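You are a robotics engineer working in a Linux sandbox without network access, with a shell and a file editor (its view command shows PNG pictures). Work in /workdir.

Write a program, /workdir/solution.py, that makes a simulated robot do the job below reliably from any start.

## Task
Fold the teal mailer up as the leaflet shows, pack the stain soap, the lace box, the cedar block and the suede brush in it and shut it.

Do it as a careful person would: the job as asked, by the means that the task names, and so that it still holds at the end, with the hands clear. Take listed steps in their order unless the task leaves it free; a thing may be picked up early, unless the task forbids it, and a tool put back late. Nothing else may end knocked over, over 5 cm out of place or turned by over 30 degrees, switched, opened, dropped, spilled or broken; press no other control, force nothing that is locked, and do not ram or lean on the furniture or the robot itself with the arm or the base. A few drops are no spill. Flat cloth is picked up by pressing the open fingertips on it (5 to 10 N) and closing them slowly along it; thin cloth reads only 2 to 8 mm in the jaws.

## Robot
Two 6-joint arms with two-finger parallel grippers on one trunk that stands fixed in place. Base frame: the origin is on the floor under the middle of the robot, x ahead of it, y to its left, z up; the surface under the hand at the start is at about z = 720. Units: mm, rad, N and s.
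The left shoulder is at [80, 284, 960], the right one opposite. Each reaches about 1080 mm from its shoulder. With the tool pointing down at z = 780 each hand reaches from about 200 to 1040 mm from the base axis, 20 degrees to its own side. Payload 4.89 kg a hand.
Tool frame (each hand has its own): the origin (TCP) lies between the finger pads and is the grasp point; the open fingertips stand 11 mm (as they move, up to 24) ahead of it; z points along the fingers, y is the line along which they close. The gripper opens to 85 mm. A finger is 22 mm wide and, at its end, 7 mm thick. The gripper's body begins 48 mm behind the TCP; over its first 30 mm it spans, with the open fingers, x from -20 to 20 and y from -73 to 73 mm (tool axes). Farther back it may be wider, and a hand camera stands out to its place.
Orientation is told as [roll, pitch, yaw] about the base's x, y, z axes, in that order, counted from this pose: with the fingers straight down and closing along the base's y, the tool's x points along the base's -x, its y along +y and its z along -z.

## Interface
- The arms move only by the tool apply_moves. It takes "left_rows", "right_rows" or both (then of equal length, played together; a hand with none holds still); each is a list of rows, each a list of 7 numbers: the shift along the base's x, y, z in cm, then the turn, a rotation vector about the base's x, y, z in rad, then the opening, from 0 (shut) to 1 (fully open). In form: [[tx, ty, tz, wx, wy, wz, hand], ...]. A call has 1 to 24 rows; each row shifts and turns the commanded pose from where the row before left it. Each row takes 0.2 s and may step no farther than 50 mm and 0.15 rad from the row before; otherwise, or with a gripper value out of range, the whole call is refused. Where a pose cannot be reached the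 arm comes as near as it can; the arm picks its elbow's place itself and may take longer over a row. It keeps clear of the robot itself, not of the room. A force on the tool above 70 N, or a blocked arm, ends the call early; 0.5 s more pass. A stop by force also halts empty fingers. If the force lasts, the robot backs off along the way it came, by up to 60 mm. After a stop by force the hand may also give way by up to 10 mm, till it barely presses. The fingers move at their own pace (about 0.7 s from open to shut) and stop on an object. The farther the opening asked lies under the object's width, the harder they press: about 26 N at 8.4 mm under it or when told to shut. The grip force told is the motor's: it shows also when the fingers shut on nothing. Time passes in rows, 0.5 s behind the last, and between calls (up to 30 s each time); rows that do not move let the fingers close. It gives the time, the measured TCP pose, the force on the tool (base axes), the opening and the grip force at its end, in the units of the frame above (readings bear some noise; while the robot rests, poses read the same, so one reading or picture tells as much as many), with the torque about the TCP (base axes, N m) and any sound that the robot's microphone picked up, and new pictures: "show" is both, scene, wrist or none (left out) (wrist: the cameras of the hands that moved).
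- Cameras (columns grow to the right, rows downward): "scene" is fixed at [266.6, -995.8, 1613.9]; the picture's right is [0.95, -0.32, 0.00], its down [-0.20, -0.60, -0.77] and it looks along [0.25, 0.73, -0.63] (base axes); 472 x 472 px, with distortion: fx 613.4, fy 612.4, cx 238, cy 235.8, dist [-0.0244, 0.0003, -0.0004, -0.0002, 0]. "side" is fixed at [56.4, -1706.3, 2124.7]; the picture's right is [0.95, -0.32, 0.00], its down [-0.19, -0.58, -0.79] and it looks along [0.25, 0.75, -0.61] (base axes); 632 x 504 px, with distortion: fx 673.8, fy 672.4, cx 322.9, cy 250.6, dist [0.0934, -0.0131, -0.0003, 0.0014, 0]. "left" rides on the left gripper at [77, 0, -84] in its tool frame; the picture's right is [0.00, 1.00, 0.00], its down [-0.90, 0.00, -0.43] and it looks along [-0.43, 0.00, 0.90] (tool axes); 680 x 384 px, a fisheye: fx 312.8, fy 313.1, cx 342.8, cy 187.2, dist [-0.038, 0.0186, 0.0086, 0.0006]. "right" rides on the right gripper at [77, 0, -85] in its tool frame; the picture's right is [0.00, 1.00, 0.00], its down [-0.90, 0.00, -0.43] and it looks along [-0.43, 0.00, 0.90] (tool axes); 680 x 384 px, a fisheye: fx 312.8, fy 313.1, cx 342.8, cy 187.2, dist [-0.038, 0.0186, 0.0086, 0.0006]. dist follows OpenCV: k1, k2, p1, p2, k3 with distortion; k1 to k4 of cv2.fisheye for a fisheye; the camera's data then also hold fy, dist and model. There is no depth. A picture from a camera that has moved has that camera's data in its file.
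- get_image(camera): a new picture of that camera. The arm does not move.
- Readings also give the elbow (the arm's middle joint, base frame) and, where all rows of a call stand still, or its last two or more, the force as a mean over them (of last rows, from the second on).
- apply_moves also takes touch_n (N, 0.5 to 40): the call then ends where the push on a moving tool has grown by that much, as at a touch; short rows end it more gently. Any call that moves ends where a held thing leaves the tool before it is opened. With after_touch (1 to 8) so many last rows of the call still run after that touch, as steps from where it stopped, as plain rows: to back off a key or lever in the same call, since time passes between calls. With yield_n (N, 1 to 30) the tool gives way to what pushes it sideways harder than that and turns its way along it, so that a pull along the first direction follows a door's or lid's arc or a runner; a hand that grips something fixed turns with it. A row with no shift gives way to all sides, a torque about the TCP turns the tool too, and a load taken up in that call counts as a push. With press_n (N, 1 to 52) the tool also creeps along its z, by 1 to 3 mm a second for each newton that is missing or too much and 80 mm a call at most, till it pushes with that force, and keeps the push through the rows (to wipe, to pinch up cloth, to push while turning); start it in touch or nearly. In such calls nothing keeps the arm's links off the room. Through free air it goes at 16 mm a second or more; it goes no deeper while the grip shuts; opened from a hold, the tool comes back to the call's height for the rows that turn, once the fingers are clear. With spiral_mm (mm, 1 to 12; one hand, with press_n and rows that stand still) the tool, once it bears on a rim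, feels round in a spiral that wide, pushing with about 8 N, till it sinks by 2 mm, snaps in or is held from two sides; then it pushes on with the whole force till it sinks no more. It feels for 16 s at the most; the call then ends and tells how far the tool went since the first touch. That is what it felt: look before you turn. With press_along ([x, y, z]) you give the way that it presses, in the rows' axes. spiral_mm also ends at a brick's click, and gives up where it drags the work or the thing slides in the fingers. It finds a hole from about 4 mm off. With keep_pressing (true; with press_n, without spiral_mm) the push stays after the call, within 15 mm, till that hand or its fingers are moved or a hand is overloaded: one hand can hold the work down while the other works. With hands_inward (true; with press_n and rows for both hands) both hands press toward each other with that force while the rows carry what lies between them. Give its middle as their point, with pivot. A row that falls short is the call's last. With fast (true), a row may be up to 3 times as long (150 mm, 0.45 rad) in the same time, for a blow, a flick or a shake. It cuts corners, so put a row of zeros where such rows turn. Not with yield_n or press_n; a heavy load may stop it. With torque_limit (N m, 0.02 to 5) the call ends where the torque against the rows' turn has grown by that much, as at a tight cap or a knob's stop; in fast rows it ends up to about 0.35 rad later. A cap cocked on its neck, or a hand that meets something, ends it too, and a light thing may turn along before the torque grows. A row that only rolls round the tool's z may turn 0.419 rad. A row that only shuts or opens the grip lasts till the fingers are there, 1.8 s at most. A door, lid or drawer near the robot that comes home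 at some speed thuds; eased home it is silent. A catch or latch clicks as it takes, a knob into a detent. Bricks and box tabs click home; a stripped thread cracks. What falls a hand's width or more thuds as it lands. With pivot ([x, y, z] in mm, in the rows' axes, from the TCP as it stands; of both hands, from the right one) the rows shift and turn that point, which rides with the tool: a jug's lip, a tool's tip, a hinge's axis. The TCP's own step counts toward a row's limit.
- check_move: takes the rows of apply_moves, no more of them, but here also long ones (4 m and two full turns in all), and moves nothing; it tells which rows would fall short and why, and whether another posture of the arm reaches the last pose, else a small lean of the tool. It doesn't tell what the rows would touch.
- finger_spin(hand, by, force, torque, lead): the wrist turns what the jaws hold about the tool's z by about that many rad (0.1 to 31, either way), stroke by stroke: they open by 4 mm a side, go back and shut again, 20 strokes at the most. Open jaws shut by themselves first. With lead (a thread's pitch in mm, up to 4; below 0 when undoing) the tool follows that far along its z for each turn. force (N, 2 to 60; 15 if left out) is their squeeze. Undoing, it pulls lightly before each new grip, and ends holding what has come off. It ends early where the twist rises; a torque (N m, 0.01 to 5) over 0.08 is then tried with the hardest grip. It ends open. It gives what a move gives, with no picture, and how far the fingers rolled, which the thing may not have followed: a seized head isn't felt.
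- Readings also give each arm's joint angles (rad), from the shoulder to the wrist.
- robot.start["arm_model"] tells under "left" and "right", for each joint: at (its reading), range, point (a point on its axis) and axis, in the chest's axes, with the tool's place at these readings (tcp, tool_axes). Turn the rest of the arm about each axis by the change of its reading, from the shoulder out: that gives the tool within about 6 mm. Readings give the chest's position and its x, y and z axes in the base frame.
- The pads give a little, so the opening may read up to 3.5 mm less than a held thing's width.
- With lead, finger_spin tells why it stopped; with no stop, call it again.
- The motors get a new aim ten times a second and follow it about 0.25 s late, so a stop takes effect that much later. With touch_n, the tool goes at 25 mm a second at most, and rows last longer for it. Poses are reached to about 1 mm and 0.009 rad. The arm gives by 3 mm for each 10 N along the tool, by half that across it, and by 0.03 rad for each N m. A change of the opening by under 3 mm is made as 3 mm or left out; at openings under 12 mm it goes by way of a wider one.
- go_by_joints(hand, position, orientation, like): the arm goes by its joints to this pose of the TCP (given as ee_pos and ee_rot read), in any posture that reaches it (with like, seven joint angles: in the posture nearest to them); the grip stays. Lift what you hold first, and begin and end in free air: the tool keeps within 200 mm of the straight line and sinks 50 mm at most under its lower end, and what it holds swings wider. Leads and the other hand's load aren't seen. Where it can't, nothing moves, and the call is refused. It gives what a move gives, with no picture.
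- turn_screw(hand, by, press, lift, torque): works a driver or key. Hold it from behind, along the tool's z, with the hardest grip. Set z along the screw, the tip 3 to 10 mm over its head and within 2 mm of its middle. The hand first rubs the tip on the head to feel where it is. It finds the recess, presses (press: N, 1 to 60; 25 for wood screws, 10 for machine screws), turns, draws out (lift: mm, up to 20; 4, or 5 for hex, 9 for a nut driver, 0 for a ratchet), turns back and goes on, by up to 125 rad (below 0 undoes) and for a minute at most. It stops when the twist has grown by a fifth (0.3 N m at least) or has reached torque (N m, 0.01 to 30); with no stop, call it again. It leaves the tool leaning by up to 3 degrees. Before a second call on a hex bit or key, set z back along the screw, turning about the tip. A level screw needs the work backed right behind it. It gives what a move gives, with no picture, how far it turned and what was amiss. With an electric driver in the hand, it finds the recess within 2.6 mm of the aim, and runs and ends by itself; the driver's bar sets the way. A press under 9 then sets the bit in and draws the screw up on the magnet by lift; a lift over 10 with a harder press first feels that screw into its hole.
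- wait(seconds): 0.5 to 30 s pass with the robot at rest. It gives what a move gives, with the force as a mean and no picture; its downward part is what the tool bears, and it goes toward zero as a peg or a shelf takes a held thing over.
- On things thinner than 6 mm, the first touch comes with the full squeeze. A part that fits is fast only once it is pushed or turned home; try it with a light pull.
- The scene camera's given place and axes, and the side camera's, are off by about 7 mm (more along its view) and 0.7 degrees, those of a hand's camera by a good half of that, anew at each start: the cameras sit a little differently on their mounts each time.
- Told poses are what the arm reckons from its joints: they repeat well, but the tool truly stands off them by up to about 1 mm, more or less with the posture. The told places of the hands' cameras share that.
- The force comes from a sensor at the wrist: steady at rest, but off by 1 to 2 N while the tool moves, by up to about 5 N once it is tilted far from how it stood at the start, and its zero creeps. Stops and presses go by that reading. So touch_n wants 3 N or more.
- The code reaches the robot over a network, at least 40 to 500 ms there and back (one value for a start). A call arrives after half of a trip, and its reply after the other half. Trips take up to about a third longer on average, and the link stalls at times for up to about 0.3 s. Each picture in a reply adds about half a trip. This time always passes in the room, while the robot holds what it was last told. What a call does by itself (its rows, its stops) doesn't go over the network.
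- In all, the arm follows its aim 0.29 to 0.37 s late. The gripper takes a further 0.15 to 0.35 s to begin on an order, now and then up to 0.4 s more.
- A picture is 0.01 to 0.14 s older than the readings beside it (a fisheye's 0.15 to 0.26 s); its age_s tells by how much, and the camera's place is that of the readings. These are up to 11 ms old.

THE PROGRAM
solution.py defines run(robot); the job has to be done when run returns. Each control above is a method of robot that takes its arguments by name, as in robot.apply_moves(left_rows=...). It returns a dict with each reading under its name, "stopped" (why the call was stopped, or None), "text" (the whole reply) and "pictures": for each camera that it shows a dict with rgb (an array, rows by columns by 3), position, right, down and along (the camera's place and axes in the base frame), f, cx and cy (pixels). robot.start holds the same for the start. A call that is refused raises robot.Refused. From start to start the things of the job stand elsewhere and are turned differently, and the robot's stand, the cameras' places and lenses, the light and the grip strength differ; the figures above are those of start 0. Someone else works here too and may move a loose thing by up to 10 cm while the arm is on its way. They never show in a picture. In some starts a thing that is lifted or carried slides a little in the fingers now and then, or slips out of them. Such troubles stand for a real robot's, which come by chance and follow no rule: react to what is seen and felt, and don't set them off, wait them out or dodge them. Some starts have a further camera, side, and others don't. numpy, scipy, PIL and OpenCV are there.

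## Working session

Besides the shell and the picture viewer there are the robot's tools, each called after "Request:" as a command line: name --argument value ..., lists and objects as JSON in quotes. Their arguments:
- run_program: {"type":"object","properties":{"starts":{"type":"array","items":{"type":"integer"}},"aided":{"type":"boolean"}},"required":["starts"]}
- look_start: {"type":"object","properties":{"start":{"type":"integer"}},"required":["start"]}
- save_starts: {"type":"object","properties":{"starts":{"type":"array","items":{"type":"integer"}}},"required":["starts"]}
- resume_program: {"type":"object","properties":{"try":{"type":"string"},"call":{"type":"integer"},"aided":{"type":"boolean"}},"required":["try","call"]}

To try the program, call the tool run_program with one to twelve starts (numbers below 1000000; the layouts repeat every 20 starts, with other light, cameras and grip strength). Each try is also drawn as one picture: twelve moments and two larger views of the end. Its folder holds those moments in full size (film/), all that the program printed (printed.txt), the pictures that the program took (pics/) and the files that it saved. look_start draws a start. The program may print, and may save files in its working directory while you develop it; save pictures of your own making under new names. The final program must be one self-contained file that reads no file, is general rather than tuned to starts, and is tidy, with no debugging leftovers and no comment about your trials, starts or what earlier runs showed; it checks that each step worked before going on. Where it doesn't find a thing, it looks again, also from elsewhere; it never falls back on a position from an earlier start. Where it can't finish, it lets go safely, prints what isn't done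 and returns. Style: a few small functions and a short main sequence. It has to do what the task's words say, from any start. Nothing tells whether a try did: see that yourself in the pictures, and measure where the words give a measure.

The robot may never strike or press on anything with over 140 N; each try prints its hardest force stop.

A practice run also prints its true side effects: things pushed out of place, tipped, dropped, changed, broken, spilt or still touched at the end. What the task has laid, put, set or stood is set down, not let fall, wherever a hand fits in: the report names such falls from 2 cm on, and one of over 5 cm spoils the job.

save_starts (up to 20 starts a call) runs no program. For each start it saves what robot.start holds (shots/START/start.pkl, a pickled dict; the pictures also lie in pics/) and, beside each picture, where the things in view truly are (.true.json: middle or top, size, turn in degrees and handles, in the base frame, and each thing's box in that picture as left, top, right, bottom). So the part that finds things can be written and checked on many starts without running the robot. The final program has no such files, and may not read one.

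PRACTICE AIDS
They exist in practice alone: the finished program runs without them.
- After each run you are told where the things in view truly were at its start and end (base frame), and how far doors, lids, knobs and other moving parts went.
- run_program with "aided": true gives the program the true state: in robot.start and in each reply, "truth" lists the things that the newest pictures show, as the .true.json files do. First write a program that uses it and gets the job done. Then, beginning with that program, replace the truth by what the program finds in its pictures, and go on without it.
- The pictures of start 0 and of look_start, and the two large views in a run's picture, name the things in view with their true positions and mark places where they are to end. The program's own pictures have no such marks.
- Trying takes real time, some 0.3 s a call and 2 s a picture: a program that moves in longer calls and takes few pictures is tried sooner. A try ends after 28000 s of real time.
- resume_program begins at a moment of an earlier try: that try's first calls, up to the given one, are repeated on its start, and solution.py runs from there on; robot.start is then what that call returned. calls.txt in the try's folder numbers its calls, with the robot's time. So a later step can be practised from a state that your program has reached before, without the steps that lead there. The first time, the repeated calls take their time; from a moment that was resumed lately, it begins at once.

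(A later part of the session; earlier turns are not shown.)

Request:
run_program --starts '[14,15,4,2,6,1]' --aided true

```text
start 14: the program ran to its end; ended at 653 s after 313 calls; force stops 4, the hardest at 77 N; side effects: none; picture: runs/035_start14/film.png
truly, at the start (base frame, mm): teal mailer middle [484.0, 30.0, 721.0], turned -177.0 degrees; stain soap middle [469.0, 281.0, 738.0], turned -68.0 degrees; teal mailer inside top [484.0, 26.0, 723.0], turned -177.0 degrees; lace box middle [537.0, 313.0, 737.0], turned -74.0 degrees; cedar block middle [609.0, 329.0, 737.0], turned -68.0 degrees; suede brush middle [677.0, 361.0, 737.0], turned -74.0 degrees; teal mailer left back ear middle [610.0, -53.0, 721.0], turned to 0.0 degrees (shut 90.0, open 0.0); leaflet middle [852.0, -68.0, 853.0], turned -89.0 degrees; teal mailer left lid wing middle [600.0, -146.0, 721.0], turned to 0.0 degrees (shut 90.0, open 0.0); teal mailer left wall top middle [644.0, 37.0, 721.0], turned to 0.0 degrees (shut 90.0, open 0.0); teal mailer left outer wall middle [611.0, 36.0, 721.0], turned to 0.0 degrees (shut 90.0, open 0.0); teal mailer left inner wall middle [675.0, 39.0, 721.0], turned to 0.0 degrees (shut 90.0, open 0.0); teal mailer back wall middle [488.0, -60.0, 721.0], turned to -0.0 degrees (shut 90.0, open 0.0); goods board middle [573.0, 321.0, 724.0], turned -71.0 degrees; teal mailer lid middle [492.0, -149.0, 721.0], turned to 0.0 degrees (shut 90.0, open 0.0); teal mailer left front ear middle [602.0, 125.0, 721.0], turned to -0.0 degrees (shut 90.0, open 0.0)
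truly, at the end (base frame, mm): teal mailer middle [521.0, -132.0, 721.0], turned -82.0 degrees; stain soap middle [469.0, 281.0, 738.0], turned -68.0 degrees; teal mailer inside top [525.0, -131.0, 723.0], turned -82.0 degrees; lace box middle [537.0, 313.0, 737.0], turned -74.0 degrees; cedar block middle [609.0, 329.0, 737.0], turned -68.0 degrees; suede brush middle [677.0, 361.0, 737.0], turned -74.0 degrees; teal mailer left lid wing middle [585.0, -13.0, 839.0], turned to 0.9 degrees (shut 90.0, open 0.0); teal mailer right lid wing middle [616.0, -228.0, 839.0], turned to 0.7 degrees (shut 90.0, open 0.0); teal mailer tuck flap middle [602.0, -120.0, 922.0], turned to 24.4 degrees (shut 90.0, open 0.0); teal mailer left inner wall middle [500.0, 19.0, 760.0], turned to 92.6 degrees (shut 90.0, open 0.0); teal mailer right front ear middle [496.0, -230.0, 753.0], turned to 91.9 degrees (shut 90.0, open 0.0); teal mailer left front ear middle [469.0, -45.0, 753.0], turned to 94.6 degrees (shut 90.0, open 0.0); teal mailer left wall top middle [499.0, 26.0, 732.0], turned to 7.1 degrees (shut 90.0, open 0.0); teal mailer left back ear middle [547.0, -33.0, 753.0], turned to 92.9 degrees (shut 90.0, open 0.0); teal mailer lid middle [600.0, -120.0, 838.0], turned to 1.4 degrees (shut 90.0, open 0.0); teal mailer right back ear middle [573.0, -220.0, 753.0], turned to 88.9 degrees (shut 90.0, open 0.0)
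truly, parts that move: teal mailer left back ear turns from 90 (shut) to 0 (open) degrees: 0 at the start, -6.7 to 157.7 on the way, 92.9 at the end; teal mailer left lid wing turns from 90 (shut) to 0 (open) degrees: 0 at the start, 0 to 1 on the way, 0.9 at the end; teal mailer left wall top turns from 90 (shut) to 0 (open) degrees: 0 at the start, -0.9 to 25.9 on the way, 7.1 at the end; teal mailer left outer wall turns from 90 (shut) to 0 (open) degrees: 0 at the start, 0 to 64.3 on the way, 9.8 at the end; teal mailer left inner wall turns from 90 (shut) to 0 (open) degrees: 0 at the start, 0 to 154.2 on the way, 92.6 at the end; teal mailer back wall turns from 90 (shut) to 0 (open) degrees: -0 at the start, -0 to 138.9 on the way, 80.7 at the end; teal mailer lid turns from 90 (shut) to 0 (open) degrees: 0 at the start, 0 to 12.2 on the way, 1.4 at the end; teal mailer left front ear turns from 90 (shut) to 0 (open) degrees: -0 at the start, -2.5 to 160.4 on the way, 94.6 at the end
side_wall: stopped in row 4 (left hand): the force on the tool passed its limit at 77 N (the readings are from after the stop); the commanded pose is now the measured one
side_wall: the tabs did not click in
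side_wall: stopped in row 6 (left hand): the force on the tool passed its limit at 77 N (the readings are from after the stop); the commanded pose is now the measured one
side_wall: stopped in row 4 (left hand): the force on the tool passed its limit at 76 N (the readings are from after the stop); the commanded pose is now the measured one
side_wall: stopped in row 4 (left hand): the force on the tool passed its limit at 76 N (the readings are from after the stop); the commanded pose is now the measured one
Not finished: the step 'side wall' does not work.

start 15: the program ran to its end; ended at 652 s after 343 calls; force stops 4, the hardest at 77 N; side effects: none; picture: runs/035_start15/film.png
truly, at the start (base frame, mm): teal mailer middle [406.0, -113.0, 721.0], turned 147.0 degrees; stain soap middle [584.0, 260.0, 738.0], turned 122.0 degrees; teal mailer inside top [403.0, -117.0, 723.0], turned 147.0 degrees; lace box middle [523.0, 217.0, 737.0], turned 116.0 degrees; cedar block middle [454.0, 188.0, 737.0], turned 122.0 degrees; suede brush middle [394.0, 145.0, 737.0], turned 116.0 degrees; teal mailer left outer wall middle [512.0, -183.0, 721.0], turned to 0.0 degrees (shut 90.0, open 0.0); teal mailer left wall top middle [539.0, -201.0, 721.0], turned to 0.0 degrees (shut 90.0, open 0.0); teal mailer left front ear middle [557.0, -106.0, 721.0], turned to -0.0 degrees (shut 90.0, open 0.0); teal mailer left inner wall middle [566.0, -218.0, 721.0], turned to 0.0 degrees (shut 90.0, open 0.0); teal mailer left back ear middle [459.0, -255.0, 721.0], turned to 0.0 degrees (shut 90.0, open 0.0); leaflet middle [804.0, -110.0, 853.0], turned -89.0 degrees; teal mailer front wall middle [455.0, -38.0, 721.0], turned to 0.0 degrees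 (shut 90.0, open 0.0); teal mailer back wall middle [356.0, -189.0, 721.0], turned to -0.0 degrees (shut 90.0, open 0.0); goods board middle [489.0, 203.0, 724.0], turned 119.0 degrees; teal mailer left lid wing middle [397.0, -324.0, 721.0], turned to 0.0 degrees (shut 90.0, open 0.0)
truly, at the end (base frame, mm): teal mailer middle [471.0, -263.0, 721.0], turned -81.0 degrees; stain soap middle [584.0, 260.0, 738.0], turned 122.0 degrees; teal mailer inside top [475.0, -262.0, 723.0], turned -81.0 degrees; lace box middle [523.0, 217.0, 737.0], turned 116.0 degrees; cedar block middle [454.0, 188.0, 737.0], turned 122.0 degrees; suede brush middle [394.0, 145.0, 737.0], turned 116.0 degrees; teal mailer left lid wing middle [538.0, -143.0, 838.0], turned to 0.9 degrees (shut 90.0, open 0.0); teal mailer right lid wing middle [571.0, -357.0, 838.0], turned to 0.9 degrees (shut 90.0, open 0.0); teal mailer left inner wall middle [448.0, -112.0, 760.0], turned to 92.6 degrees (shut 90.0, open 0.0); teal mailer tuck flap middle [557.0, -249.0, 921.0], turned to 23.0 degrees (shut 90.0, open 0.0); teal mailer right front ear middle [446.0, -362.0, 754.0], turned to 90.6 degrees (shut 90.0, open 0.0); teal mailer left front ear middle [418.0, -177.0, 754.0], turned to 94.0 degrees (shut 90.0, open 0.0); teal mailer left wall top middle [447.0, -106.0, 733.0], turned to 7.2 degrees (shut 90.0, open 0.0); teal mailer left back ear middle [498.0, -164.0, 755.0], turned to 93.5 degrees (shut 90.0, open 0.0); teal mailer left outer wall middle [452.0, -137.0, 727.0], turned to 10.0 degrees (shut 90.0, open 0.0); teal mailer lid middle [554.0, -250.0, 837.0], turned to 5.3 degrees (shut 90.0, open 0.0)
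truly, parts that move: teal mailer left outer wall turns from 90 (shut) to 0 (open) degrees: 0 at the start, 0 to 63.8 on the way, 10 at the end; teal mailer left wall top turns from 90 (shut) to 0 (open) degrees: 0 at the start, -0.8 to 26 on the way, 7.2 at the end; teal mailer left front ear turns from 90 (shut) to 0 (open) degrees: -0 at the start, -2.5 to 159.9 on the way, 94 at the end; teal mailer left inner wall turns from 90 (shut) to 0 (open) degrees: 0 at the start, 0 to 154.2 on the way, 92.6 at the end; teal mailer left back ear turns from 90 (shut) to 0 (open) degrees: 0 at the start, -5.9 to 158.2 on the way, 93.5 at the end; teal mailer front wall turns from 90 (shut) to 0 (open) degrees: 0 at the start, 0 to 135.6 on the way, 79.9 at the end; teal mailer back wall turns from 90 (shut) to 0 (open) degrees: -0 at the start, -0 to 138.4 on the way, 76.1 at the end; teal mailer left lid wing turns from 90 (shut) to 0 (open) degrees: 0 at the start, 0 to 1 on the way, 0.9 at the end
side_wall: stopped in row 4 (left hand): the force on the tool passed its limit at 74 N (the readings are from after the stop); the commanded pose is now the measured one
side_wall: the tabs did not click in
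side_wall: stopped in row 4 (left hand): the force on the tool passed its limit at 76 N (the readings are from after the stop); the commanded pose is now the measured one
side_wall: stopped in row 4 (left hand): the force on the tool passed its limit at 77 N (the readings are from after the stop); the commanded pose is now the measured one
side_wall: stopped in row 6 (left hand): the force on the tool passed its limit at 72 N (the readings are from after the stop); the commanded pose is now the measured one
Not finished: the step 'side wall' does not work.

start 4: the program crashed; ended at 68 s after 40 calls; force stops 0; side effects: none; picture: runs/035_start4/film.png
truly, at the start (base frame, mm): teal mailer middle [430.0, -71.0, 721.0], turned -84.0 degrees; stain soap middle [700.0, 313.0, 738.0], turned 115.0 degrees; teal mailer inside top [434.0, -71.0, 723.0], turned -84.0 degrees; lace box middle [635.0, 278.0, 737.0], turned 109.0 degrees; cedar block middle [563.0, 258.0, 737.0], turned 115.0 degrees; suede brush middle [498.0, 222.0, 737.0], turned 109.0 degrees; teal mailer back wall middle [520.0, -61.0, 721.0], turned to -0.0 degrees (shut 90.0, open 0.0); teal mailer lid middle [609.0, -52.0, 721.0], turned to 0.0 degrees (shut 90.0, open 0.0); teal mailer right back ear middle [532.0, -183.0, 721.0], turned to 0.0 degrees (shut 90.0, open 0.0); teal mailer right lid wing middle [622.0, -160.0, 721.0], turned to 0.0 degrees (shut 90.0, open 0.0); teal mailer tuck flap middle [693.0, -43.0, 721.0], turned to -0.0 degrees (shut 90.0, open 0.0); teal mailer left lid wing middle [598.0, 56.0, 721.0], turned to 0.0 degrees (shut 90.0, open 0.0); teal mailer right outer wall middle [444.0, -198.0, 721.0], turned to 0.0 degrees (shut 90.0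, open 0.0); teal mailer left back ear middle [506.0, 60.0, 721.0], turned to 0.0 degrees (shut 90.0, open 0.0); teal mailer right wall top middle [447.0, -230.0, 721.0], turned to 0.0 degrees (shut 90.0, open 0.0); teal mailer left outer wall middle [417.0, 56.0, 721.0], turned to 0.0 degrees (shut 90.0, open 0.0)
truly, at the end (base frame, mm): teal mailer middle [442.0, -156.0, 722.0], turned -90.0 degrees; stain soap middle [700.0, 313.0, 738.0], turned 115.0 degrees; teal mailer inside top [446.0, -156.0, 723.0], turned -90.0 degrees; lace box middle [635.0, 278.0, 737.0], turned 109.0 degrees; cedar block middle [563.0, 258.0, 737.0], turned 115.0 degrees; suede brush middle [498.0, 222.0, 737.0], turned 109.0 degrees; teal mailer front wall middle [374.0, -156.0, 750.0], turned to 77.5 degrees (shut 90.0, open 0.0); teal mailer left front ear middle [375.0, -33.0, 749.0], turned to 0.0 degrees (shut 90.0, open 0.0); teal mailer right front ear middle [374.0, -278.0, 749.0], turned to 0.0 degrees (shut 90.0, open 0.0); teal mailer left outer wall middle [442.0, -28.0, 722.0], turned to 0.0 degrees (shut 90.0, open 0.0); teal mailer right outer wall middle [442.0, -283.0, 722.0], turned to 0.1 degrees (shut 90.0, open 0.0); teal mailer back wall middle [533.0, -156.0, 722.0], turned to -0.0 degrees (shut 90.0, open 0.0); teal mailer left wall top middle [443.0, 4.0, 722.0], turned to 0.0 degrees (shut 90.0, open 0.0); teal mailer right wall top middle [441.0, -316.0, 722.0], turned to -0.0 degrees (shut 90.0, open 0.0); teal mailer left back ear middle [532.0, -34.0, 722.0], turned to 0.1 degrees (shut 90.0, open 0.0); teal mailer right back ear middle [531.0, -278.0, 722.0], turned to 0.1 degrees (shut 90.0, open 0.0)
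truly, parts that move: teal mailer back wall turns from 90 (shut) to 0 (open) degrees: -0 at the start, -0 to 0.1 on the way, -0 at the end; teal mailer lid turns from 90 (shut) to 0 (open) degrees: 0 at the start, 0 to 0 on the way, -0 at the end; teal mailer right back ear turns from 90 (shut) to 0 (open) degrees: 0 at the start, 0 to 0.1 on the way, 0.1 at the end; teal mailer right lid wing turns from 90 (shut) to 0 (open) degrees: 0 at the start, 0 to 0 on the way, 0 at the end; teal mailer tuck flap turns from 90 (shut) to 0 (open) degrees: -0 at the start, -0 to -0 on the way, -0 at the end; teal mailer left lid wing turns from 90 (shut) to 0 (open) degrees: 0 at the start, 0 to 0 on the way, 0 at the end; teal mailer right outer wall turns from 90 (shut) to 0 (open) degrees: 0 at the start, 0 to 0.1 on the way, 0.1 at the end; teal mailer left back ear turns from 90 (shut) to 0 (open) degrees: 0 at the start, 0 to 0.1 on the way, 0.1 at the end
Not finished: a place is out of reach.
Traceback (most recent call last):
  File "solution.py", line 867, in run
    job.slide_to(min(leaflet - 345, 540), y)
    ~~~~~~~~~~~~^^^^^^^^^^^^^^^^^^^^^^^^^^^^
  File "solution.py", line 544, in slide_to
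    self.look()
    ~~~~~~~~~^^
  File "solution.py", line 415, in look
    views += self.lookouts(shift)
             ~~~~~~~~~~~~~^^^^^^^
  File "solution.py", line 381, in lookouts
    self.withdraw()
    ~~~~~~~~~~~~~^^
  File "solution.py", line 375, in withdraw
    self.hands.move(ways)
    ~~~~~~~~~~~~~~~^^^^^^
  File "solution.py", line 110, in move
    raise Failed(why)
<run_path>.Failed: a place is out of reach

During handling of the above exception, another exception occurred:

Traceback (most recent call last):
  File "solution.py", line 885, in run
    job.withdraw()
    ~~~~~~~~~~~~^^
  File "solution.py", line 375, in withdraw
    self.hands.move(ways)
    ~~~~~~~~~~~~~~~^^^^^^
  File "solution.py", line 110, in move
    raise Failed(why)
<run_path>.Failed: a place is out of reach

start 2: the program crashed; ended at 79 s after 37 calls; force stops 0; side effects: none; picture: runs/035_start2/film.png
truly, at the start (base frame, mm): teal mailer middle [335.0, -191.0, 721.0], turned -124.0 degrees; stain soap middle [435.0, 159.0, 738.0], turned 39.0 degrees; teal mailer inside top [338.0, -193.0, 723.0], turned -124.0 degrees; lace box middle [385.0, 214.0, 737.0], turned 33.0 degrees; cedar block middle [347.0, 279.0, 737.0], turned 39.0 degrees; suede brush middle [298.0, 334.0, 737.0], turned 33.0 degrees; leaflet middle [758.0, -92.0, 853.0], turned -103.0 degrees; teal mailer left lid wing middle [546.0, -202.0, 721.0], turned to 0.0 degrees (shut 90.0, open 0.0); teal mailer left back ear middle [477.0, -139.0, 721.0], turned to 0.0 degrees (shut 90.0, open 0.0); teal mailer tuck flap middle [555.0, -338.0, 721.0], turned to -0.0 degrees (shut 90.0, open 0.0); teal mailer lid middle [484.0, -291.0, 721.0], turned to 0.0 degrees (shut 90.0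, open 0.0); teal mailer left inner wall middle [442.0, -32.0, 721.0], turned to 0.0 degrees (shut 90.0, open 0.0); teal mailer left wall top middle [424.0, -58.0, 721.0], turned to 0.0 degrees (shut 90.0, open 0.0); teal mailer left outer wall middle [406.0, -85.0, 721.0], turned to 0.0 degrees (shut 90.0, open 0.0); teal mailer back wall middle [410.0, -242.0, 721.0], turned to -0.0 degrees (shut 90.0, open 0.0); teal mailer right lid wing middle [425.0, -382.0, 721.0], turned to 0.0 degrees (shut 90.0, open 0.0)
truly, at the end (base frame, mm): teal mailer middle [273.0, -209.0, 722.0], turned -91.0 degrees; stain soap middle [435.0, 159.0, 738.0], turned 39.0 degrees; teal mailer inside top [277.0, -210.0, 723.0], turned -91.0 degrees; lace box middle [385.0, 214.0, 737.0], turned 33.0 degrees; cedar block middle [347.0, 279.0, 737.0], turned 39.0 degrees; suede brush middle [298.0, 334.0, 737.0], turned 33.0 degrees; teal mailer front wall middle [207.0, -208.0, 750.0], turned to 80.8 degrees (shut 90.0, open 0.0); teal mailer right front ear middle [204.0, -331.0, 749.0], turned to -1.1 degrees (shut 90.0, open 0.0); teal mailer left front ear middle [208.0, -86.0, 749.0], turned to -1.1 degrees (shut 90.0, open 0.0); teal mailer right outer wall middle [271.0, -337.0, 722.0], turned to 0.0 degrees (shut 90.0, open 0.0); teal mailer left outer wall middle [275.0, -82.0, 722.0], turned to 0.1 degrees (shut 90.0, open 0.0); teal mailer back wall middle [364.0, -211.0, 722.0], turned to -0.0 degrees (shut 90.0, open 0.0); teal mailer right wall top middle [270.0, -369.0, 722.0], turned to 0.0 degrees (shut 90.0, open 0.0); teal mailer left wall top middle [275.0, -50.0, 722.0], turned to 0.0 degrees (shut 90.0, open 0.0); teal mailer right back ear middle [360.0, -333.0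, 722.0], turned to 0.1 degrees (shut 90.0, open 0.0); teal mailer left back ear middle [364.0, -89.0, 722.0], turned to 0.1 degrees (shut 90.0, open 0.0)
truly, parts that move: teal mailer left lid wing turns from 90 (shut) to 0 (open) degrees: 0 at the start, 0 to 0 on the way, 0 at the end; teal mailer left back ear turns from 90 (shut) to 0 (open) degrees: 0 at the start, 0 to 0.1 on the way, 0.1 at the end; teal mailer tuck flap turns from 90 (shut) to 0 (open) degrees: -0 at the start, -0 to -0 on the way, -0 at the end; teal mailer lid turns from 90 (shut) to 0 (open) degrees: 0 at the start, 0 to 0 on the way, -0 at the end; teal mailer left inner wall turns from 90 (shut) to 0 (open) degrees: 0 at the start, 0 to 0 on the way, -0 at the end; teal mailer left wall top turns from 90 (shut) to 0 (open) degrees: 0 at the start, 0 to 0 on the way, 0 at the end; teal mailer left outer wall turns from 90 (shut) to 0 (open) degrees: 0 at the start, 0 to 0.1 on the way, 0.1 at the end; teal mailer back wall turns from 90 (shut) to 0 (open) degrees: -0 at the start, -0 to -0 on the way, -0 at the end
Not finished: a place is out of reach.
Traceback (most recent call last):
  File "solution.py", line 867, in run
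    job.slide_to(min(leaflet - 345, 540), y)
    ~~~~~~~~~~~~^^^^^^^^^^^^^^^^^^^^^^^^^^^^
  File "solution.py", line 543, in slide_to
    self.hands.go(side, *[pinch(self.box, 40)] * 2, above(pinch(self.box, 40), 70))
    ~~~~~~~~~~~~~^^^^^^^^^^^^^^^^^^^^^^^^^^^^^^^^^^^^^^^^^^^^^^^^^^^^^^^^^^^^^^^^^^
  File "solution.py", line 123, in go
    return self.move({side: poses}, **options)
           ~~~~~~~~~^^^^^^^^^^^^^^^^^^^^^^^^^^
  File "solution.py", line 110, in move
    raise Failed(why)
<run_path>.Failed: a place is out of reach

During handling of the above exception, another exception occurred:

Traceback (most recent call last):
  File "solution.py", line 885, in run
    job.withdraw()
    ~~~~~~~~~~~~^^
  File "solution.py", line 375, in withdraw
    self.hands.move(ways)
    ~~~~~~~~~~~~~~~^^^^^^
  File "solution.py", line 110, in move
    raise Failed(why)
<run_path>.Failed: a place is out of reach

start 6: the program ran to its end; ended at 603 s after 361 calls; force stops 3, the hardest at 75 N; side effects: none; picture: runs/035_start6/film.png
truly, at the start (base frame, mm): teal mailer middle [641.0, -176.0, 721.0], turned -93.0 degrees; stain soap middle [678.0, 164.0, 738.0], turned 19.0 degrees; teal mailer inside top [645.0, -176.0, 723.0], turned -93.0 degrees; lace box middle [649.0, 233.0, 737.0], turned 13.0 degrees; cedar block middle [636.0, 306.0, 737.0], turned 19.0 degrees; suede brush middle [608.0, 375.0, 737.0], turned 13.0 degrees; teal mailer front wall middle [551.0, -172.0, 721.0], turned to 0.0 degrees (shut 90.0, open 0.0); goods board middle [643.0, 269.0, 724.0], turned 16.0 degrees; teal mailer left front ear middle [557.0, -50.0, 721.0], turned to -0.0 degrees (shut 90.0, open 0.0); teal mailer left outer wall middle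 [647.0, -48.0, 721.0], turned to 0.0 degrees (shut 90.0, open 0.0); teal mailer right front ear middle [546.0, -294.0, 721.0], turned to -0.0 degrees (shut 90.0, open 0.0); teal mailer left wall top middle [648.0, -16.0, 721.0], turned to 0.0 degrees (shut 90.0, open 0.0); teal mailer right outer wall middle [635.0, -303.0, 721.0], turned to 0.0 degrees (shut 90.0, open 0.0); teal mailer left inner wall middle [650.0, 16.0, 721.0], turned to 0.0 degrees (shut 90.0, open 0.0); teal mailer back wall middle [731.0, -180.0, 721.0], turned to -0.0 degrees (shut 90.0, open 0.0); teal mailer left back ear middle [736.0, -58.0, 721.0], turned to 0.0 degrees (shut 90.0, open 0.0)
truly, at the end (base frame, mm): teal mailer middle [530.0, -263.0, 721.0], turned -79.0 degrees; stain soap middle [678.0, 164.0, 738.0], turned 19.0 degrees; teal mailer inside top [534.0, -262.0, 723.0], turned -79.0 degrees; lace box middle [649.0, 233.0, 737.0], turned 13.0 degrees; cedar block middle [636.0, 306.0, 737.0], turned 19.0 degrees; suede brush middle [608.0, 375.0, 737.0], turned 13.0 degrees; teal mailer left lid wing middle [587.0, -141.0, 839.0], turned to 0.9 degrees (shut 90.0, open 0.0); teal mailer tuck flap middle [609.0, -247.0, 922.0], turned to 24.3 degrees (shut 90.0, open 0.0); teal mailer right lid wing middle [629.0, -354.0, 839.0], turned to 1.0 degrees (shut 90.0, open 0.0); teal mailer left inner wall middle [501.0, -113.0, 761.0], turned to 92.6 degrees (shut 90.0, open 0.0); teal mailer right front ear middle [509.0, -363.0, 754.0], turned to 90.9 degrees (shut 90.0, open 0.0); teal mailer left front ear middle [473.0, -179.0, 754.0], turned to 92.8 degrees (shut 90.0, open 0.0); teal mailer left wall top middle [499.0, -107.0, 733.0], turned to 5.0 degrees (shut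 90.0, open 0.0); teal mailer lid middle [608.0, -248.0, 838.0], turned to 2.5 degrees (shut 90.0, open 0.0); teal mailer left back ear middle [550.0, -161.0, 754.0], turned to 87.5 degrees (shut 90.0, open 0.0); teal mailer front wall middle [464.0, -276.0, 750.0], turned to 78.9 degrees (shut 90.0, open 0.0)
truly, parts that move: teal mailer front wall turns from 90 (shut) to 0 (open) degrees: 0 at the start, 0 to 132.7 on the way, 78.9 at the end; teal mailer left front ear turns from 90 (shut) to 0 (open) degrees: -0 at the start, -0 to 165.8 on the way, 92.8 at the end; teal mailer left outer wall turns from 90 (shut) to 0 (open) degrees: 0 at the start, -0.1 to 65.2 on the way, 10.2 at the end; teal mailer right front ear turns from 90 (shut) to 0 (open) degrees: -0 at the start, -0 to 162.9 on the way, 90.9 at the end; teal mailer left wall top turns from 90 (shut) to 0 (open) degrees: 0 at the start, -1 to 25.9 on the way, 5 at the end; teal mailer right outer wall turns from 90 (shut) to 0 (open) degrees: 0 at the start, 0 to 0.1 on the way, 0 at the end; teal mailer left inner wall turns from 90 (shut) to 0 (open) degrees: 0 at the start, 0 to 154.2 on the way, 92.6 at the end; teal mailer back wall turns from 90 (shut) to 0 (open) degrees: -0 at the start, -0 to 138.8 on the way, 80.2 at the end
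front_wall: the panel slipped off the fingers
side_wall: stopped in row 5 (left hand): the force on the tool passed its limit at 74 N (the readings are from after the stop); the commanded pose is now the measured one
side_wall: stopped in row 4 (left hand): the force on the tool passed its limit at 74 N (the readings are from after the stop); the commanded pose is now the measured one
side_wall: the tabs did not click in
side_wall: stopped in row 5 (left hand): the force on the tool passed its limit at 75 N (the readings are from after the stop); the commanded pose is now the measured one
side_wall: the tabs did not click in
Not finished: the step 'side wall' does not work.

start 1: the program ran to its end; ended at 612 s after 355 calls; force stops 3, the hardest at 89 N; side effects: none; picture: runs/035_start1/film.png
truly, at the start (base frame, mm): teal mailer middle [377.0, -123.0, 721.0], turned -70.0 degrees; stain soap middle [516.0, 216.0, 738.0], turned 37.0 degrees; teal mailer inside top [381.0, -122.0, 723.0], turned -70.0 degrees; lace box middle [468.0, 272.0, 737.0], turned 31.0 degrees; cedar block middle [432.0, 338.0, 737.0], turned 37.0 degrees; suede brush middle [384.0, 394.0, 737.0], turned 31.0 degrees; leaflet middle [809.0, -153.0, 853.0], turned -92.0 degrees; teal mailer tuck flap middle [626.0, -32.0, 721.0], turned to -0.0 degrees (shut 90.0, open 0.0); teal mailer right lid wing middle [585.0, -162.0, 721.0], turned to 0.0 degrees (shut 90.0, open 0.0); teal mailer lid middle [546.0, -61.0, 721.0], turned to -0.0 degrees (shut 90.0, open 0.0); teal mailer back wall middle [463.0, -92.0, 721.0], turned to -0.0 degrees (shut 90.0, open 0.0); teal mailer right back ear middle [504.0, -207.0, 721.0], turned to 0.0 degrees (shut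 90.0, open 0.0); teal mailer left lid wing middle [510.0, 41.0, 721.0], turned to 0.0 degrees (shut 90.0, open 0.0); goods board middle [450.0, 305.0, 724.0], turned 34.0 degrees; teal mailer left back ear middle [419.0, 22.0, 721.0], turned to 0.0 degrees (shut 90.0, open 0.0); teal mailer right outer wall middle [422.0, -243.0, 721.0], turned to 0.0 degrees (shut 90.0, open 0.0)
truly, at the end (base frame, mm): teal mailer middle [471.0, -192.0, 721.0], turned -83.0 degrees; stain soap middle [516.0, 216.0, 738.0], turned 37.0 degrees; teal mailer inside top [475.0, -191.0, 723.0], turned -83.0 degrees; lace box middle [468.0, 272.0, 737.0], turned 31.0 degrees; cedar block middle [432.0, 338.0, 737.0], turned 37.0 degrees; suede brush middle [384.0, 394.0, 737.0], turned 31.0 degrees; teal mailer left lid wing middle [547.0, -74.0, 838.0], turned to 0.9 degrees (shut 90.0, open 0.0); teal mailer left inner wall middle [453.0, -35.0, 761.0], turned to 83.3 degrees (shut 90.0, open 0.0); teal mailer right lid wing middle [572.0, -289.0, 838.0], turned to 1.1 degrees (shut 90.0, open 0.0); teal mailer right front ear middle [443.0, -290.0, 754.0], turned to 92.0 degrees (shut 90.0, open 0.0); teal mailer tuck flap middle [568.0, -181.0, 919.0], turned to 23.9 degrees (shut 90.0, open 0.0); teal mailer left front ear middle [421.0, -102.0, 754.0], turned to 88.6 degrees (shut 90.0, open 0.0); teal mailer left wall top middle [453.0, -34.0, 732.0], turned to 4.4 degrees (shut 90.0, open 0.0); teal mailer left back ear middle [502.0, -92.0, 755.0], turned to 88.7 degrees (shut 90.0, open 0.0); teal mailer right back ear middle [524.0, -283.0, 755.0], turned to 87.0 degrees (shut 90.0, open 0.0); teal mailer left outer wall middle [456.0, -66.0, 726.0], turned to 9.8 degrees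 (shut 90.0, open 0.0)
truly, parts that move: teal mailer tuck flap turns from 90 (shut) to 0 (open) degrees: -0 at the start, -0 to 53.1 on the way, 23.9 at the end; teal mailer right lid wing turns from 90 (shut) to 0 (open) degrees: 0 at the start, 0 to 1.2 on the way, 1.1 at the end; teal mailer lid turns from 90 (shut) to 0 (open) degrees: -0 at the start, -0 to 14.7 on the way, 1.7 at the end; teal mailer back wall turns from 90 (shut) to 0 (open) degrees: -0 at the start, -0 to 137.8 on the way, 75.6 at the end; teal mailer right back ear turns from 90 (shut) to 0 (open) degrees: 0 at the start, -4.9 to 155.8 on the way, 87 at the end; teal mailer left lid wing turns from 90 (shut) to 0 (open) degrees: 0 at the start, 0 to 1 on the way, 0.9 at the end; teal mailer left back ear turns from 90 (shut) to 0 (open) degrees: 0 at the start, -4.9 to 155.8 on the way, 88.7 at the end; teal mailer right outer wall turns from 90 (shut) to 0 (open) degrees: 0 at the start, 0 to 0.1 on the way, 0 at the end
side_wall: stopped in row 5 (right hand): the force on the tool passed its limit at 70 N (the readings are from after the stop); the commanded pose is now the measured one
side_wall: the tabs did not click in
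side_wall: stopped in row 3 (left hand): the force on the tool passed its limit at 89 N (the readings are from after the stop); the commanded pose is now the measured one
side_wall: stopped in row 3 (left hand): the force on the tool passed its limit at 87 N (the readings are from after the stop); the commanded pose is now the measured one
side_wall: the tabs did not click in
Not finished: the step 'side wall' does not work.
```

```bash
cd /workdir; W=175 ./lg 035 14 | head -42; G='^(survey|gauged|look)|FAILED|NOTE' W=150 ./lg 035 4;  G='^(survey|gauged|look)|FAILED|NOTE' W=190 ./lg 035 2
```

```text
== 035_start14
survey#0 t=2 n=457 at [483 28] -178 err [-0.9 -1.7] 0.6 st[-2 0] la[-3 -1] ce[-3 -1] su[-7 0]
gauged#1 t=10 n=1602 at [483 30] -177 err [-1 -0.1] 0.4 cams [5.6 1.8 8.9 0.2 -0.5 -0 ] [-0.1 -0.6 5.5 -0.2 0.3 -0.2] foot 770/?
 pushed low -0.7 t=30 |l [-20 -131 0] F[1 -16 3] g0 |r [-11 38 7] F[7 4 44] g22 
 peeled t=38 |l [-21 -135 36] F[1 1 0] g0 |r [-11 38 7] F[7 4 45] g22 24:18 55:19
 over t=46 |l [-21 -40 31] F[0 -3 3] g0 |r [-11 38 7] F[7 4 44] g22 
look#2 t=65 n=499 at [483 27] -178 err [-2.2 -0.4] -0.3 moved [0 2] FW=80/80
look#3 t=84 n=623 at [410 -88] -90 err [0.5 1.5] -0.3 moved [-2 -3]
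 pushed low -0.7 t=106 |l [-40 165 7] F[-2 -11 45] g22 |r [0 304 0] F[0 14 2] g0 
 peeled t=113 |l [-40 164 7] F[-2 -11 45] g22 |r [0 306 33] F[0 0 1] g0 24:16 55:15
 raised t=136 |l [-178 0 6] F[1 -6 32] g85 |r [0 -39 172] F[0 -1 2] g0 
look#4 t=142 n=626 at [410 -86] -90 err [0.1 1.7] -0.1 moved [-2 -1] BW=52/? TF=21/?
 over t=165 |l [-178 1 6] F[1 -3 35] g85 |r [21 30 35] F[1 3 5] g0 
look#5 t=185 n=585 at [410 -85] -90 err [0.3 1.9] -0.1 moved [-1 0] BW=79/?
look#6 t=199 n=639 at [527 -89] -90 err [0.2 1.5] -0.2 moved [0 -1]
look#7 t=240 n=626 at [527 -88] -90 err [0.3 1 ] -0.3 moved [-1 1] RFE=92/92 RBE=91/89 DRIFT 2.0
look#8 t=279 n=596 at [528 -88] -90 err [-0.4 1.2] -0.2 moved [1 1] LFE=71/91 LBE=92/89 DRIFT 2.3
look#9 t=320 n=590 at [528 -89] -90 err [0.5 0.9] -0.1 moved [1 0] LFE=88/95 LBE=96/93 DRIFT 2.1
 pushed low -1.0 t=340 |l [-225 -1 0] F[-11 1 3] g0 |r [30 -2 7] F[0 -9 44] g22 
 peeled t=347 |l [-230 0 36] F[1 0 0] g0 |r [30 -2 7] F[0 -9 44] g22 24:12 55:15
 raised t=353 |l [-104 34 88] F[-1 0 1] g55 |r [33 -1 7] F[8 -6 44] g22 
 roll t=359 |l [-100 33 60] F[-25 -3 56] g25 |r [33 -1 7] F[9 -4 41] g21 
 STOP t=363 stopped in row 4 (left hand): the force on the tool passed its limit at 77 N (the readings
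 FAILED stopped in row 4 (left hand): the force on the tool passed its limit a t=365 |l [-102 35 58] F[-2 1 2] g16 |r [34 0 7] F[14 -5 52] g22 
look#10 t=372 n=456 at [524 -122] -85 err [-0.5 -0.7] 0.0 moved [32 -7] LFE=88/83 LOW=32/31 LIW=32/67
 raised t=390 |l [-104 34 87] F[0 1 0] g55 |r [31 -2 6] F[2 -6 44] g23 
 roll t=396 |l [-95 31 37] F[0 1 0] g20 |r [31 -2 6] F[0 -9 47] g23 
 palm t=405 |l [-96 32 13] F[-5 0 25] g15 |r [31 -2 6] F[2 -5 42] g23 
 seat t=418 |l [-95 32 10] F[-8 1 62] g3 |r [31 -2 6] F[2 -4 41] g23 
 palm t=433 |l [-94 33 10] F[-2 6 34] g14 |r [31 -2 6] F[2 -5 42] g23 
 seat t=445 |l [-94 34 10] F[-4 5 58] g4 |r [31 -2 6] F[2 -4 41] g23 
 palm t=457 |l [-93 34 9] F[-3 5 44] g15 |r [31 -2 6] F[2 -4 42] g23 
 seat t=467 |l [-94 34 10] F[-5 4 58] g4 |r [31 -2 6] F[2 -4 41] g23 
 FAILED the tabs did not click in t=470 |l [-95 32 30] F[0 1 1] g14 |r [31 -1 6] F[-1 -4 43] g23 
look#11 t=477 n=430 at [522 -122] -84 err [-0 0.2] 0.0 moved [-1 -2] LOW=13/10 LWT=0/12 LIW=103/93
 raised t=494 |l [-104 34 89] F[-1 0 0] g55 |r [31 -3 7] F[-2 -6 44] g22 
 roll t=500 |l [-93 33 36] F[0 1 1] g19 |r [31 -3 7] F[-1 -6 44] g22 
 palm t=510 |l [-92 33 13] F[11 6 25] g14 |r [30 -3 7] F[-2 -6 44] g22 
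 seat t=521 |l [-94 33 12] F[1 3 58] g4 |r [30 -3 7] F[-1 -5 43] g22 
 NOTE t=524 left hand out of reach, approached as far as the arm can: row 1 (row 1: the arm can't take that pose from this posture; short by 0.0 mm and 0.052 rad)
 STOP t=526 stopped in row 6 (left hand): the force on the tool passed its limit at 77 N (the readings
 FAILED stopped in row 6 (left hand): the force on the tool passed its limit a t=528 |l [-90 35 10] F[-1 1 4] g14 |r [31 -1 7] F[0 -6 49] g22 
== 035_start4
survey#0 t=2 n=468 at [426 -73] -84 err [-2 4.6] -0.1 st[-6 -6] la[-7 -1] ce[-7 -2] su[-9 -7]
gauged#1 t=7 n=1528 at [430 -71] -84 err [-0.2 0.4] -0.2 cams [-5.1 2.2 5.6 -0 0.4 0.3] [2.8 5.7 4.1 0.2 0.1 -0.1] foot 801/?
look#2 t=57 n=521 at [434 -74] -84 err [0.5 0.7] 0.3 moved [3 1] FW=81/77
 NOTE t=65 left hand out of reach, approached as far as the arm can: row 3 (row 3: the arm would meet the other arm; short by 7.0 mm and 0.0 rad)
 NOTE t=67 left hand out of reach, approached as far as the arm can: row 3 (row 3: the arm would meet the other arm; short by 41.0 mm and 0.0 rad)
 NOTE t=68 left hand out of reach, approached as far as the arm can: row 3 (row 3: the arm would meet the other arm; short by 43.0 mm and 0.0 rad)
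<run_path>.Failed: a place is out of reach
== 035_start2
survey#0 t=3 n=293 at [333 -190] -124 err [-0 2.1] -0.3 st[2 0] la[-4 -4] ce[4 -3] su[-4 -3]
gauged#1 t=11 n=1596 at [334 -192] -124 err [-0.8 0.1] -0.2 cams [-0.1 1 -9.5 0.1 0 0.2] [-0.6 4.1 1.7 0.2 -0.1 0.1] foot 633/?
look#2 t=65 n=485 at [335 -194] -124 err [-0.7 1.3] 0.0 moved [1 0] FW=80/81
 NOTE t=78 left hand out of reach, approached as far as the arm can: row 3 (row 3: the arm would meet the other arm; short by 31.0 mm and 0.0 rad)
 NOTE t=79 left hand out of reach, approached as far as the arm can: row 3 (row 3: the arm would meet the other arm; short by 43.0 mm and 0.0 rad)
<run_path>.Failed: a place is out of reach
```

```bash
cd /workdir && ls runs/035_start14 | head -20; grep -n -E " 5(1[5-9]|2[0-9])\.[0-9]" runs/035_start14/calls.txt | cut -c1-260 | tail -8; tail -5 runs/035_start4/calls.txt | cut -c1-300; for s in 15 6 1; do G='^(survey|gauged|look)|FAILED|NOTE|peeled' W=150 ./lg 035 $s | sed 's/|l.*g[0-9]* //' | head -19; done
```

```text
calls.txt
film
film.png
log.txt
look000.pkl
look001.pkl
look002.pkl
look003.pkl
look004.pkl
look005.pkl
look006.pkl
look007.pkl
look008.pkl
look009.pkl
look010.pkl
look011.pkl
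look012.pkl
look013.pkl
look014.pkl
pics
237:237 517.7 s apply_moves
238:238 518.8 s apply_moves
239:239 520.0 s apply_moves
240:240 521.2 s apply_moves
241:241 524.0 s apply_moves
242:242 525.9 s apply_moves
243:243 527.9 s apply_moves
244:244 529.6 s apply_moves
36 61.8 s apply_moves
37 63.9 s apply_moves
38 65.3 s apply_moves
39 66.6 s apply_moves
40 68.0 s apply_moves
== 035_start15
survey#0 t=2 n=295 at [400 -113] -213 err [-4.9 -3.6] 0.4 st[-8 2] la[2 -6] ce[2 -5] su[-11 0]
gauged#1 t=9 n=1426 at [405 -115] -213 err [0.5 -1.7] 0.2 cams [2 -0.8 -2.9 0.3 0.4 -0.3] [2.2 1.4 2.6 -0.5 -0.5 -0.1] foot 716/?
 peeled t=32 24:20 55:21
look#2 t=58 n=528 at [406 -116] -214 err [-0 -0.5] -0.4 moved [-1 1] FW=82/80
look#3 t=77 n=513 at [363 -225] -90 err [-0 0.7] -0.1 moved [0 0]
 peeled t=106 24:19 55:19
look#4 t=133 n=495 at [363 -223] -90 err [-1.1 -0 ] 0.1 moved [-2 0] BW=54/? TF=23/?
look#5 t=172 n=503 at [363 -221] -90 err [-1.4 -0.1] 0.2 moved [-2 0] BW=81/?
look#6 t=187 n=710 at [477 -224] -90 err [-1.3 1.7] -0.1 moved [0 -1]
look#7 t=226 n=691 at [478 -223] -90 err [-1.1 1.5] -0.2 moved [-1 0] RFE=87/91 RBE=90/88
look#8 t=264 n=631 at [478 -224] -90 err [-0.8 1.2] -0.1 moved [1 0] LFE=76/90 LBE=90/89
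look#9 t=303 n=647 at [479 -225] -90 err [-1.2 0.5] 0.1 moved [1 1] LFE=87/94 LBE=94/94 DRIFT 2.0
 peeled t=326 24:12 55:14
 FAILED stopped in row 4 (left hand): the force on the tool passed its limit a t=342 
look#10 t=348 n=417 at [474 -253] -85 err [0 0.3] -0.3 moved [27 -7] LOW=35/31 LIW=26/66
 FAILED the tabs did not click in t=439 
look#11 t=445 n=450 at [474 -256] -84 err [-0.9 0.3] 0.4 moved [3 0] LFE=87/92 LOW=13/? LWT=0/12 LIW=103/93
 NOTE t=515 left hand out of reach, approached as far as the arm can: row 1 (row 1: the arm can't take that pose from this posture; short by 0.0 mm an
== 035_start6
survey#0 t=2 n=391 at [639 -178] -93 err [-1.8 2 ] -0.1 st[-5 -9] la[-9 -2] ce[-10 -3] su[-1 -10]
gauged#1 t=7 n=1519 at [640 -175] -92 err [0.7 1.3] -1.0 cams [-6.3 1.4 5.3 0.1 0.5 -0.6] [0.1 6.1 -2.1 0.5 0.2 -0.9] foot 971/?
 FAILED the panel slipped off the fingers t=33 24:0
look#2 t=39 n=560 at [644 -176] -92 err [1 2] -0.6 moved [0 1] FW=-0/0
 peeled t=68 24:14 55:19
look#3 t=93 n=660 at [648 -179] -93 err [0.7 2.6] -1.0 moved [3 -1] FW=79/79
look#4 t=105 n=542 at [537 -214] -89 err [1.1 2.9] -0.7 moved [-1 -3]
 peeled t=136 24:18 55:17
look#5 t=161 n=495 at [536 -212] -90 err [0.9 2.5] -0.4 moved [-2 -2] BW=53/? TF=27/?
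look#6 t=200 n=490 at [536 -210] -90 err [0.8 2.9] -1.2 moved [-2 0] BW=80/?
look#7 t=236 n=498 at [535 -208] -90 err [1.9 3.8] -1.3 moved [-2 -1] RFE=119/91 RBE=92/87
look#8 t=278 n=520 at [535 -210] -90 err [0.9 3.9] -1.2 moved [2 0] LFE=88/93 LBE=89/88 RFE=119/91
 peeled t=300 24:12 55:16
 FAILED stopped in row 5 (left hand): the force on the tool passed its limit a t=315 
look#9 t=322 n=370 at [536 -242] -85 err [2.2 0.4] -0.0 moved [32 -1] LFE=88/79 LOW=31/31 LIW=34/64 RFE=119/91
 FAILED stopped in row 4 (left hand): the force on the tool passed its limit a t=347 
look#10 t=353 n=388 at [532 -252] -82 err [1.3 0.3] -0.2 moved [9 -5] LFE=88/93 LOW=35/33 LIW=66/68 RFE=119/91 DRIFT 2.4
 FAILED the tabs did not click in t=436 
== 035_start1
survey#0 t=2 n=451 at [373 -124] -70 err [0.6 4.6] -0.4 st[-3 0] la[-4 1] ce[-4 0] su[-10 -9]
gauged#1 t=8 n=1590 at [377 -124] -70 err [-0.7 0.1] -0.4 cams [-4.8 4.7 3.8 0.3 0.3 0 ] [3.3 3.9 -0.4 -0.2 -0.4 0.1] foot 716/?
 peeled t=33 24:14 55:22
look#2 t=58 n=454 at [378 -124] -70 err [0.7 0.3] -0.1 moved [1 -1] FW=79/79
look#3 t=70 n=491 at [359 -153] -90 err [0.6 0.8] -0.3 moved [-1 0]
 peeled t=97 24:18 55:18
look#4 t=123 n=486 at [359 -152] -90 err [-0.3 0.7] -0.3 moved [-1 0] BW=55/? TF=23/?
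look#5 t=162 n=472 at [358 -151] -90 err [-0.3 1.7] -0.3 moved [-1 -1] BW=80/?
look#6 t=175 n=633 at [472 -154] -90 err [0.2 3.3] 0.0 moved [0 -2]
look#7 t=213 n=599 at [473 -152] -90 err [-0.1 2.4] 0.2 moved [-2 1] RFE=91/92 RBE=91/87
look#8 t=251 n=533 at [473 -153] -90 err [0 1.6] 0.0 moved [1 1] LFE=92/91 LBE=90/89
 peeled t=273 24:14 55:13
 FAILED stopped in row 5 (right hand): the force on the tool passed its limit t=290 
look#9 t=295 n=451 at [473 -181] -86 err [-0.6 1.2] -0.6 moved [28 -2] LFE=92/87 LOW=40/28 LIW=14/75
 FAILED the tabs did not click in t=375 
look#10 t=381 n=438 at [474 -183] -86 err [-0.6 0.3] 0.2 moved [2 1] LOW=21/? LWT=0/12 LIW=100/93
 NOTE t=447 left hand out of reach, approached as far as the arm can: row 1 (row 1: the arm can't take that pose from this posture; short by 0.0 mm an
 FAILED stopped in row 3 (left hand): the force on the tool passed its limit a t=450 
```

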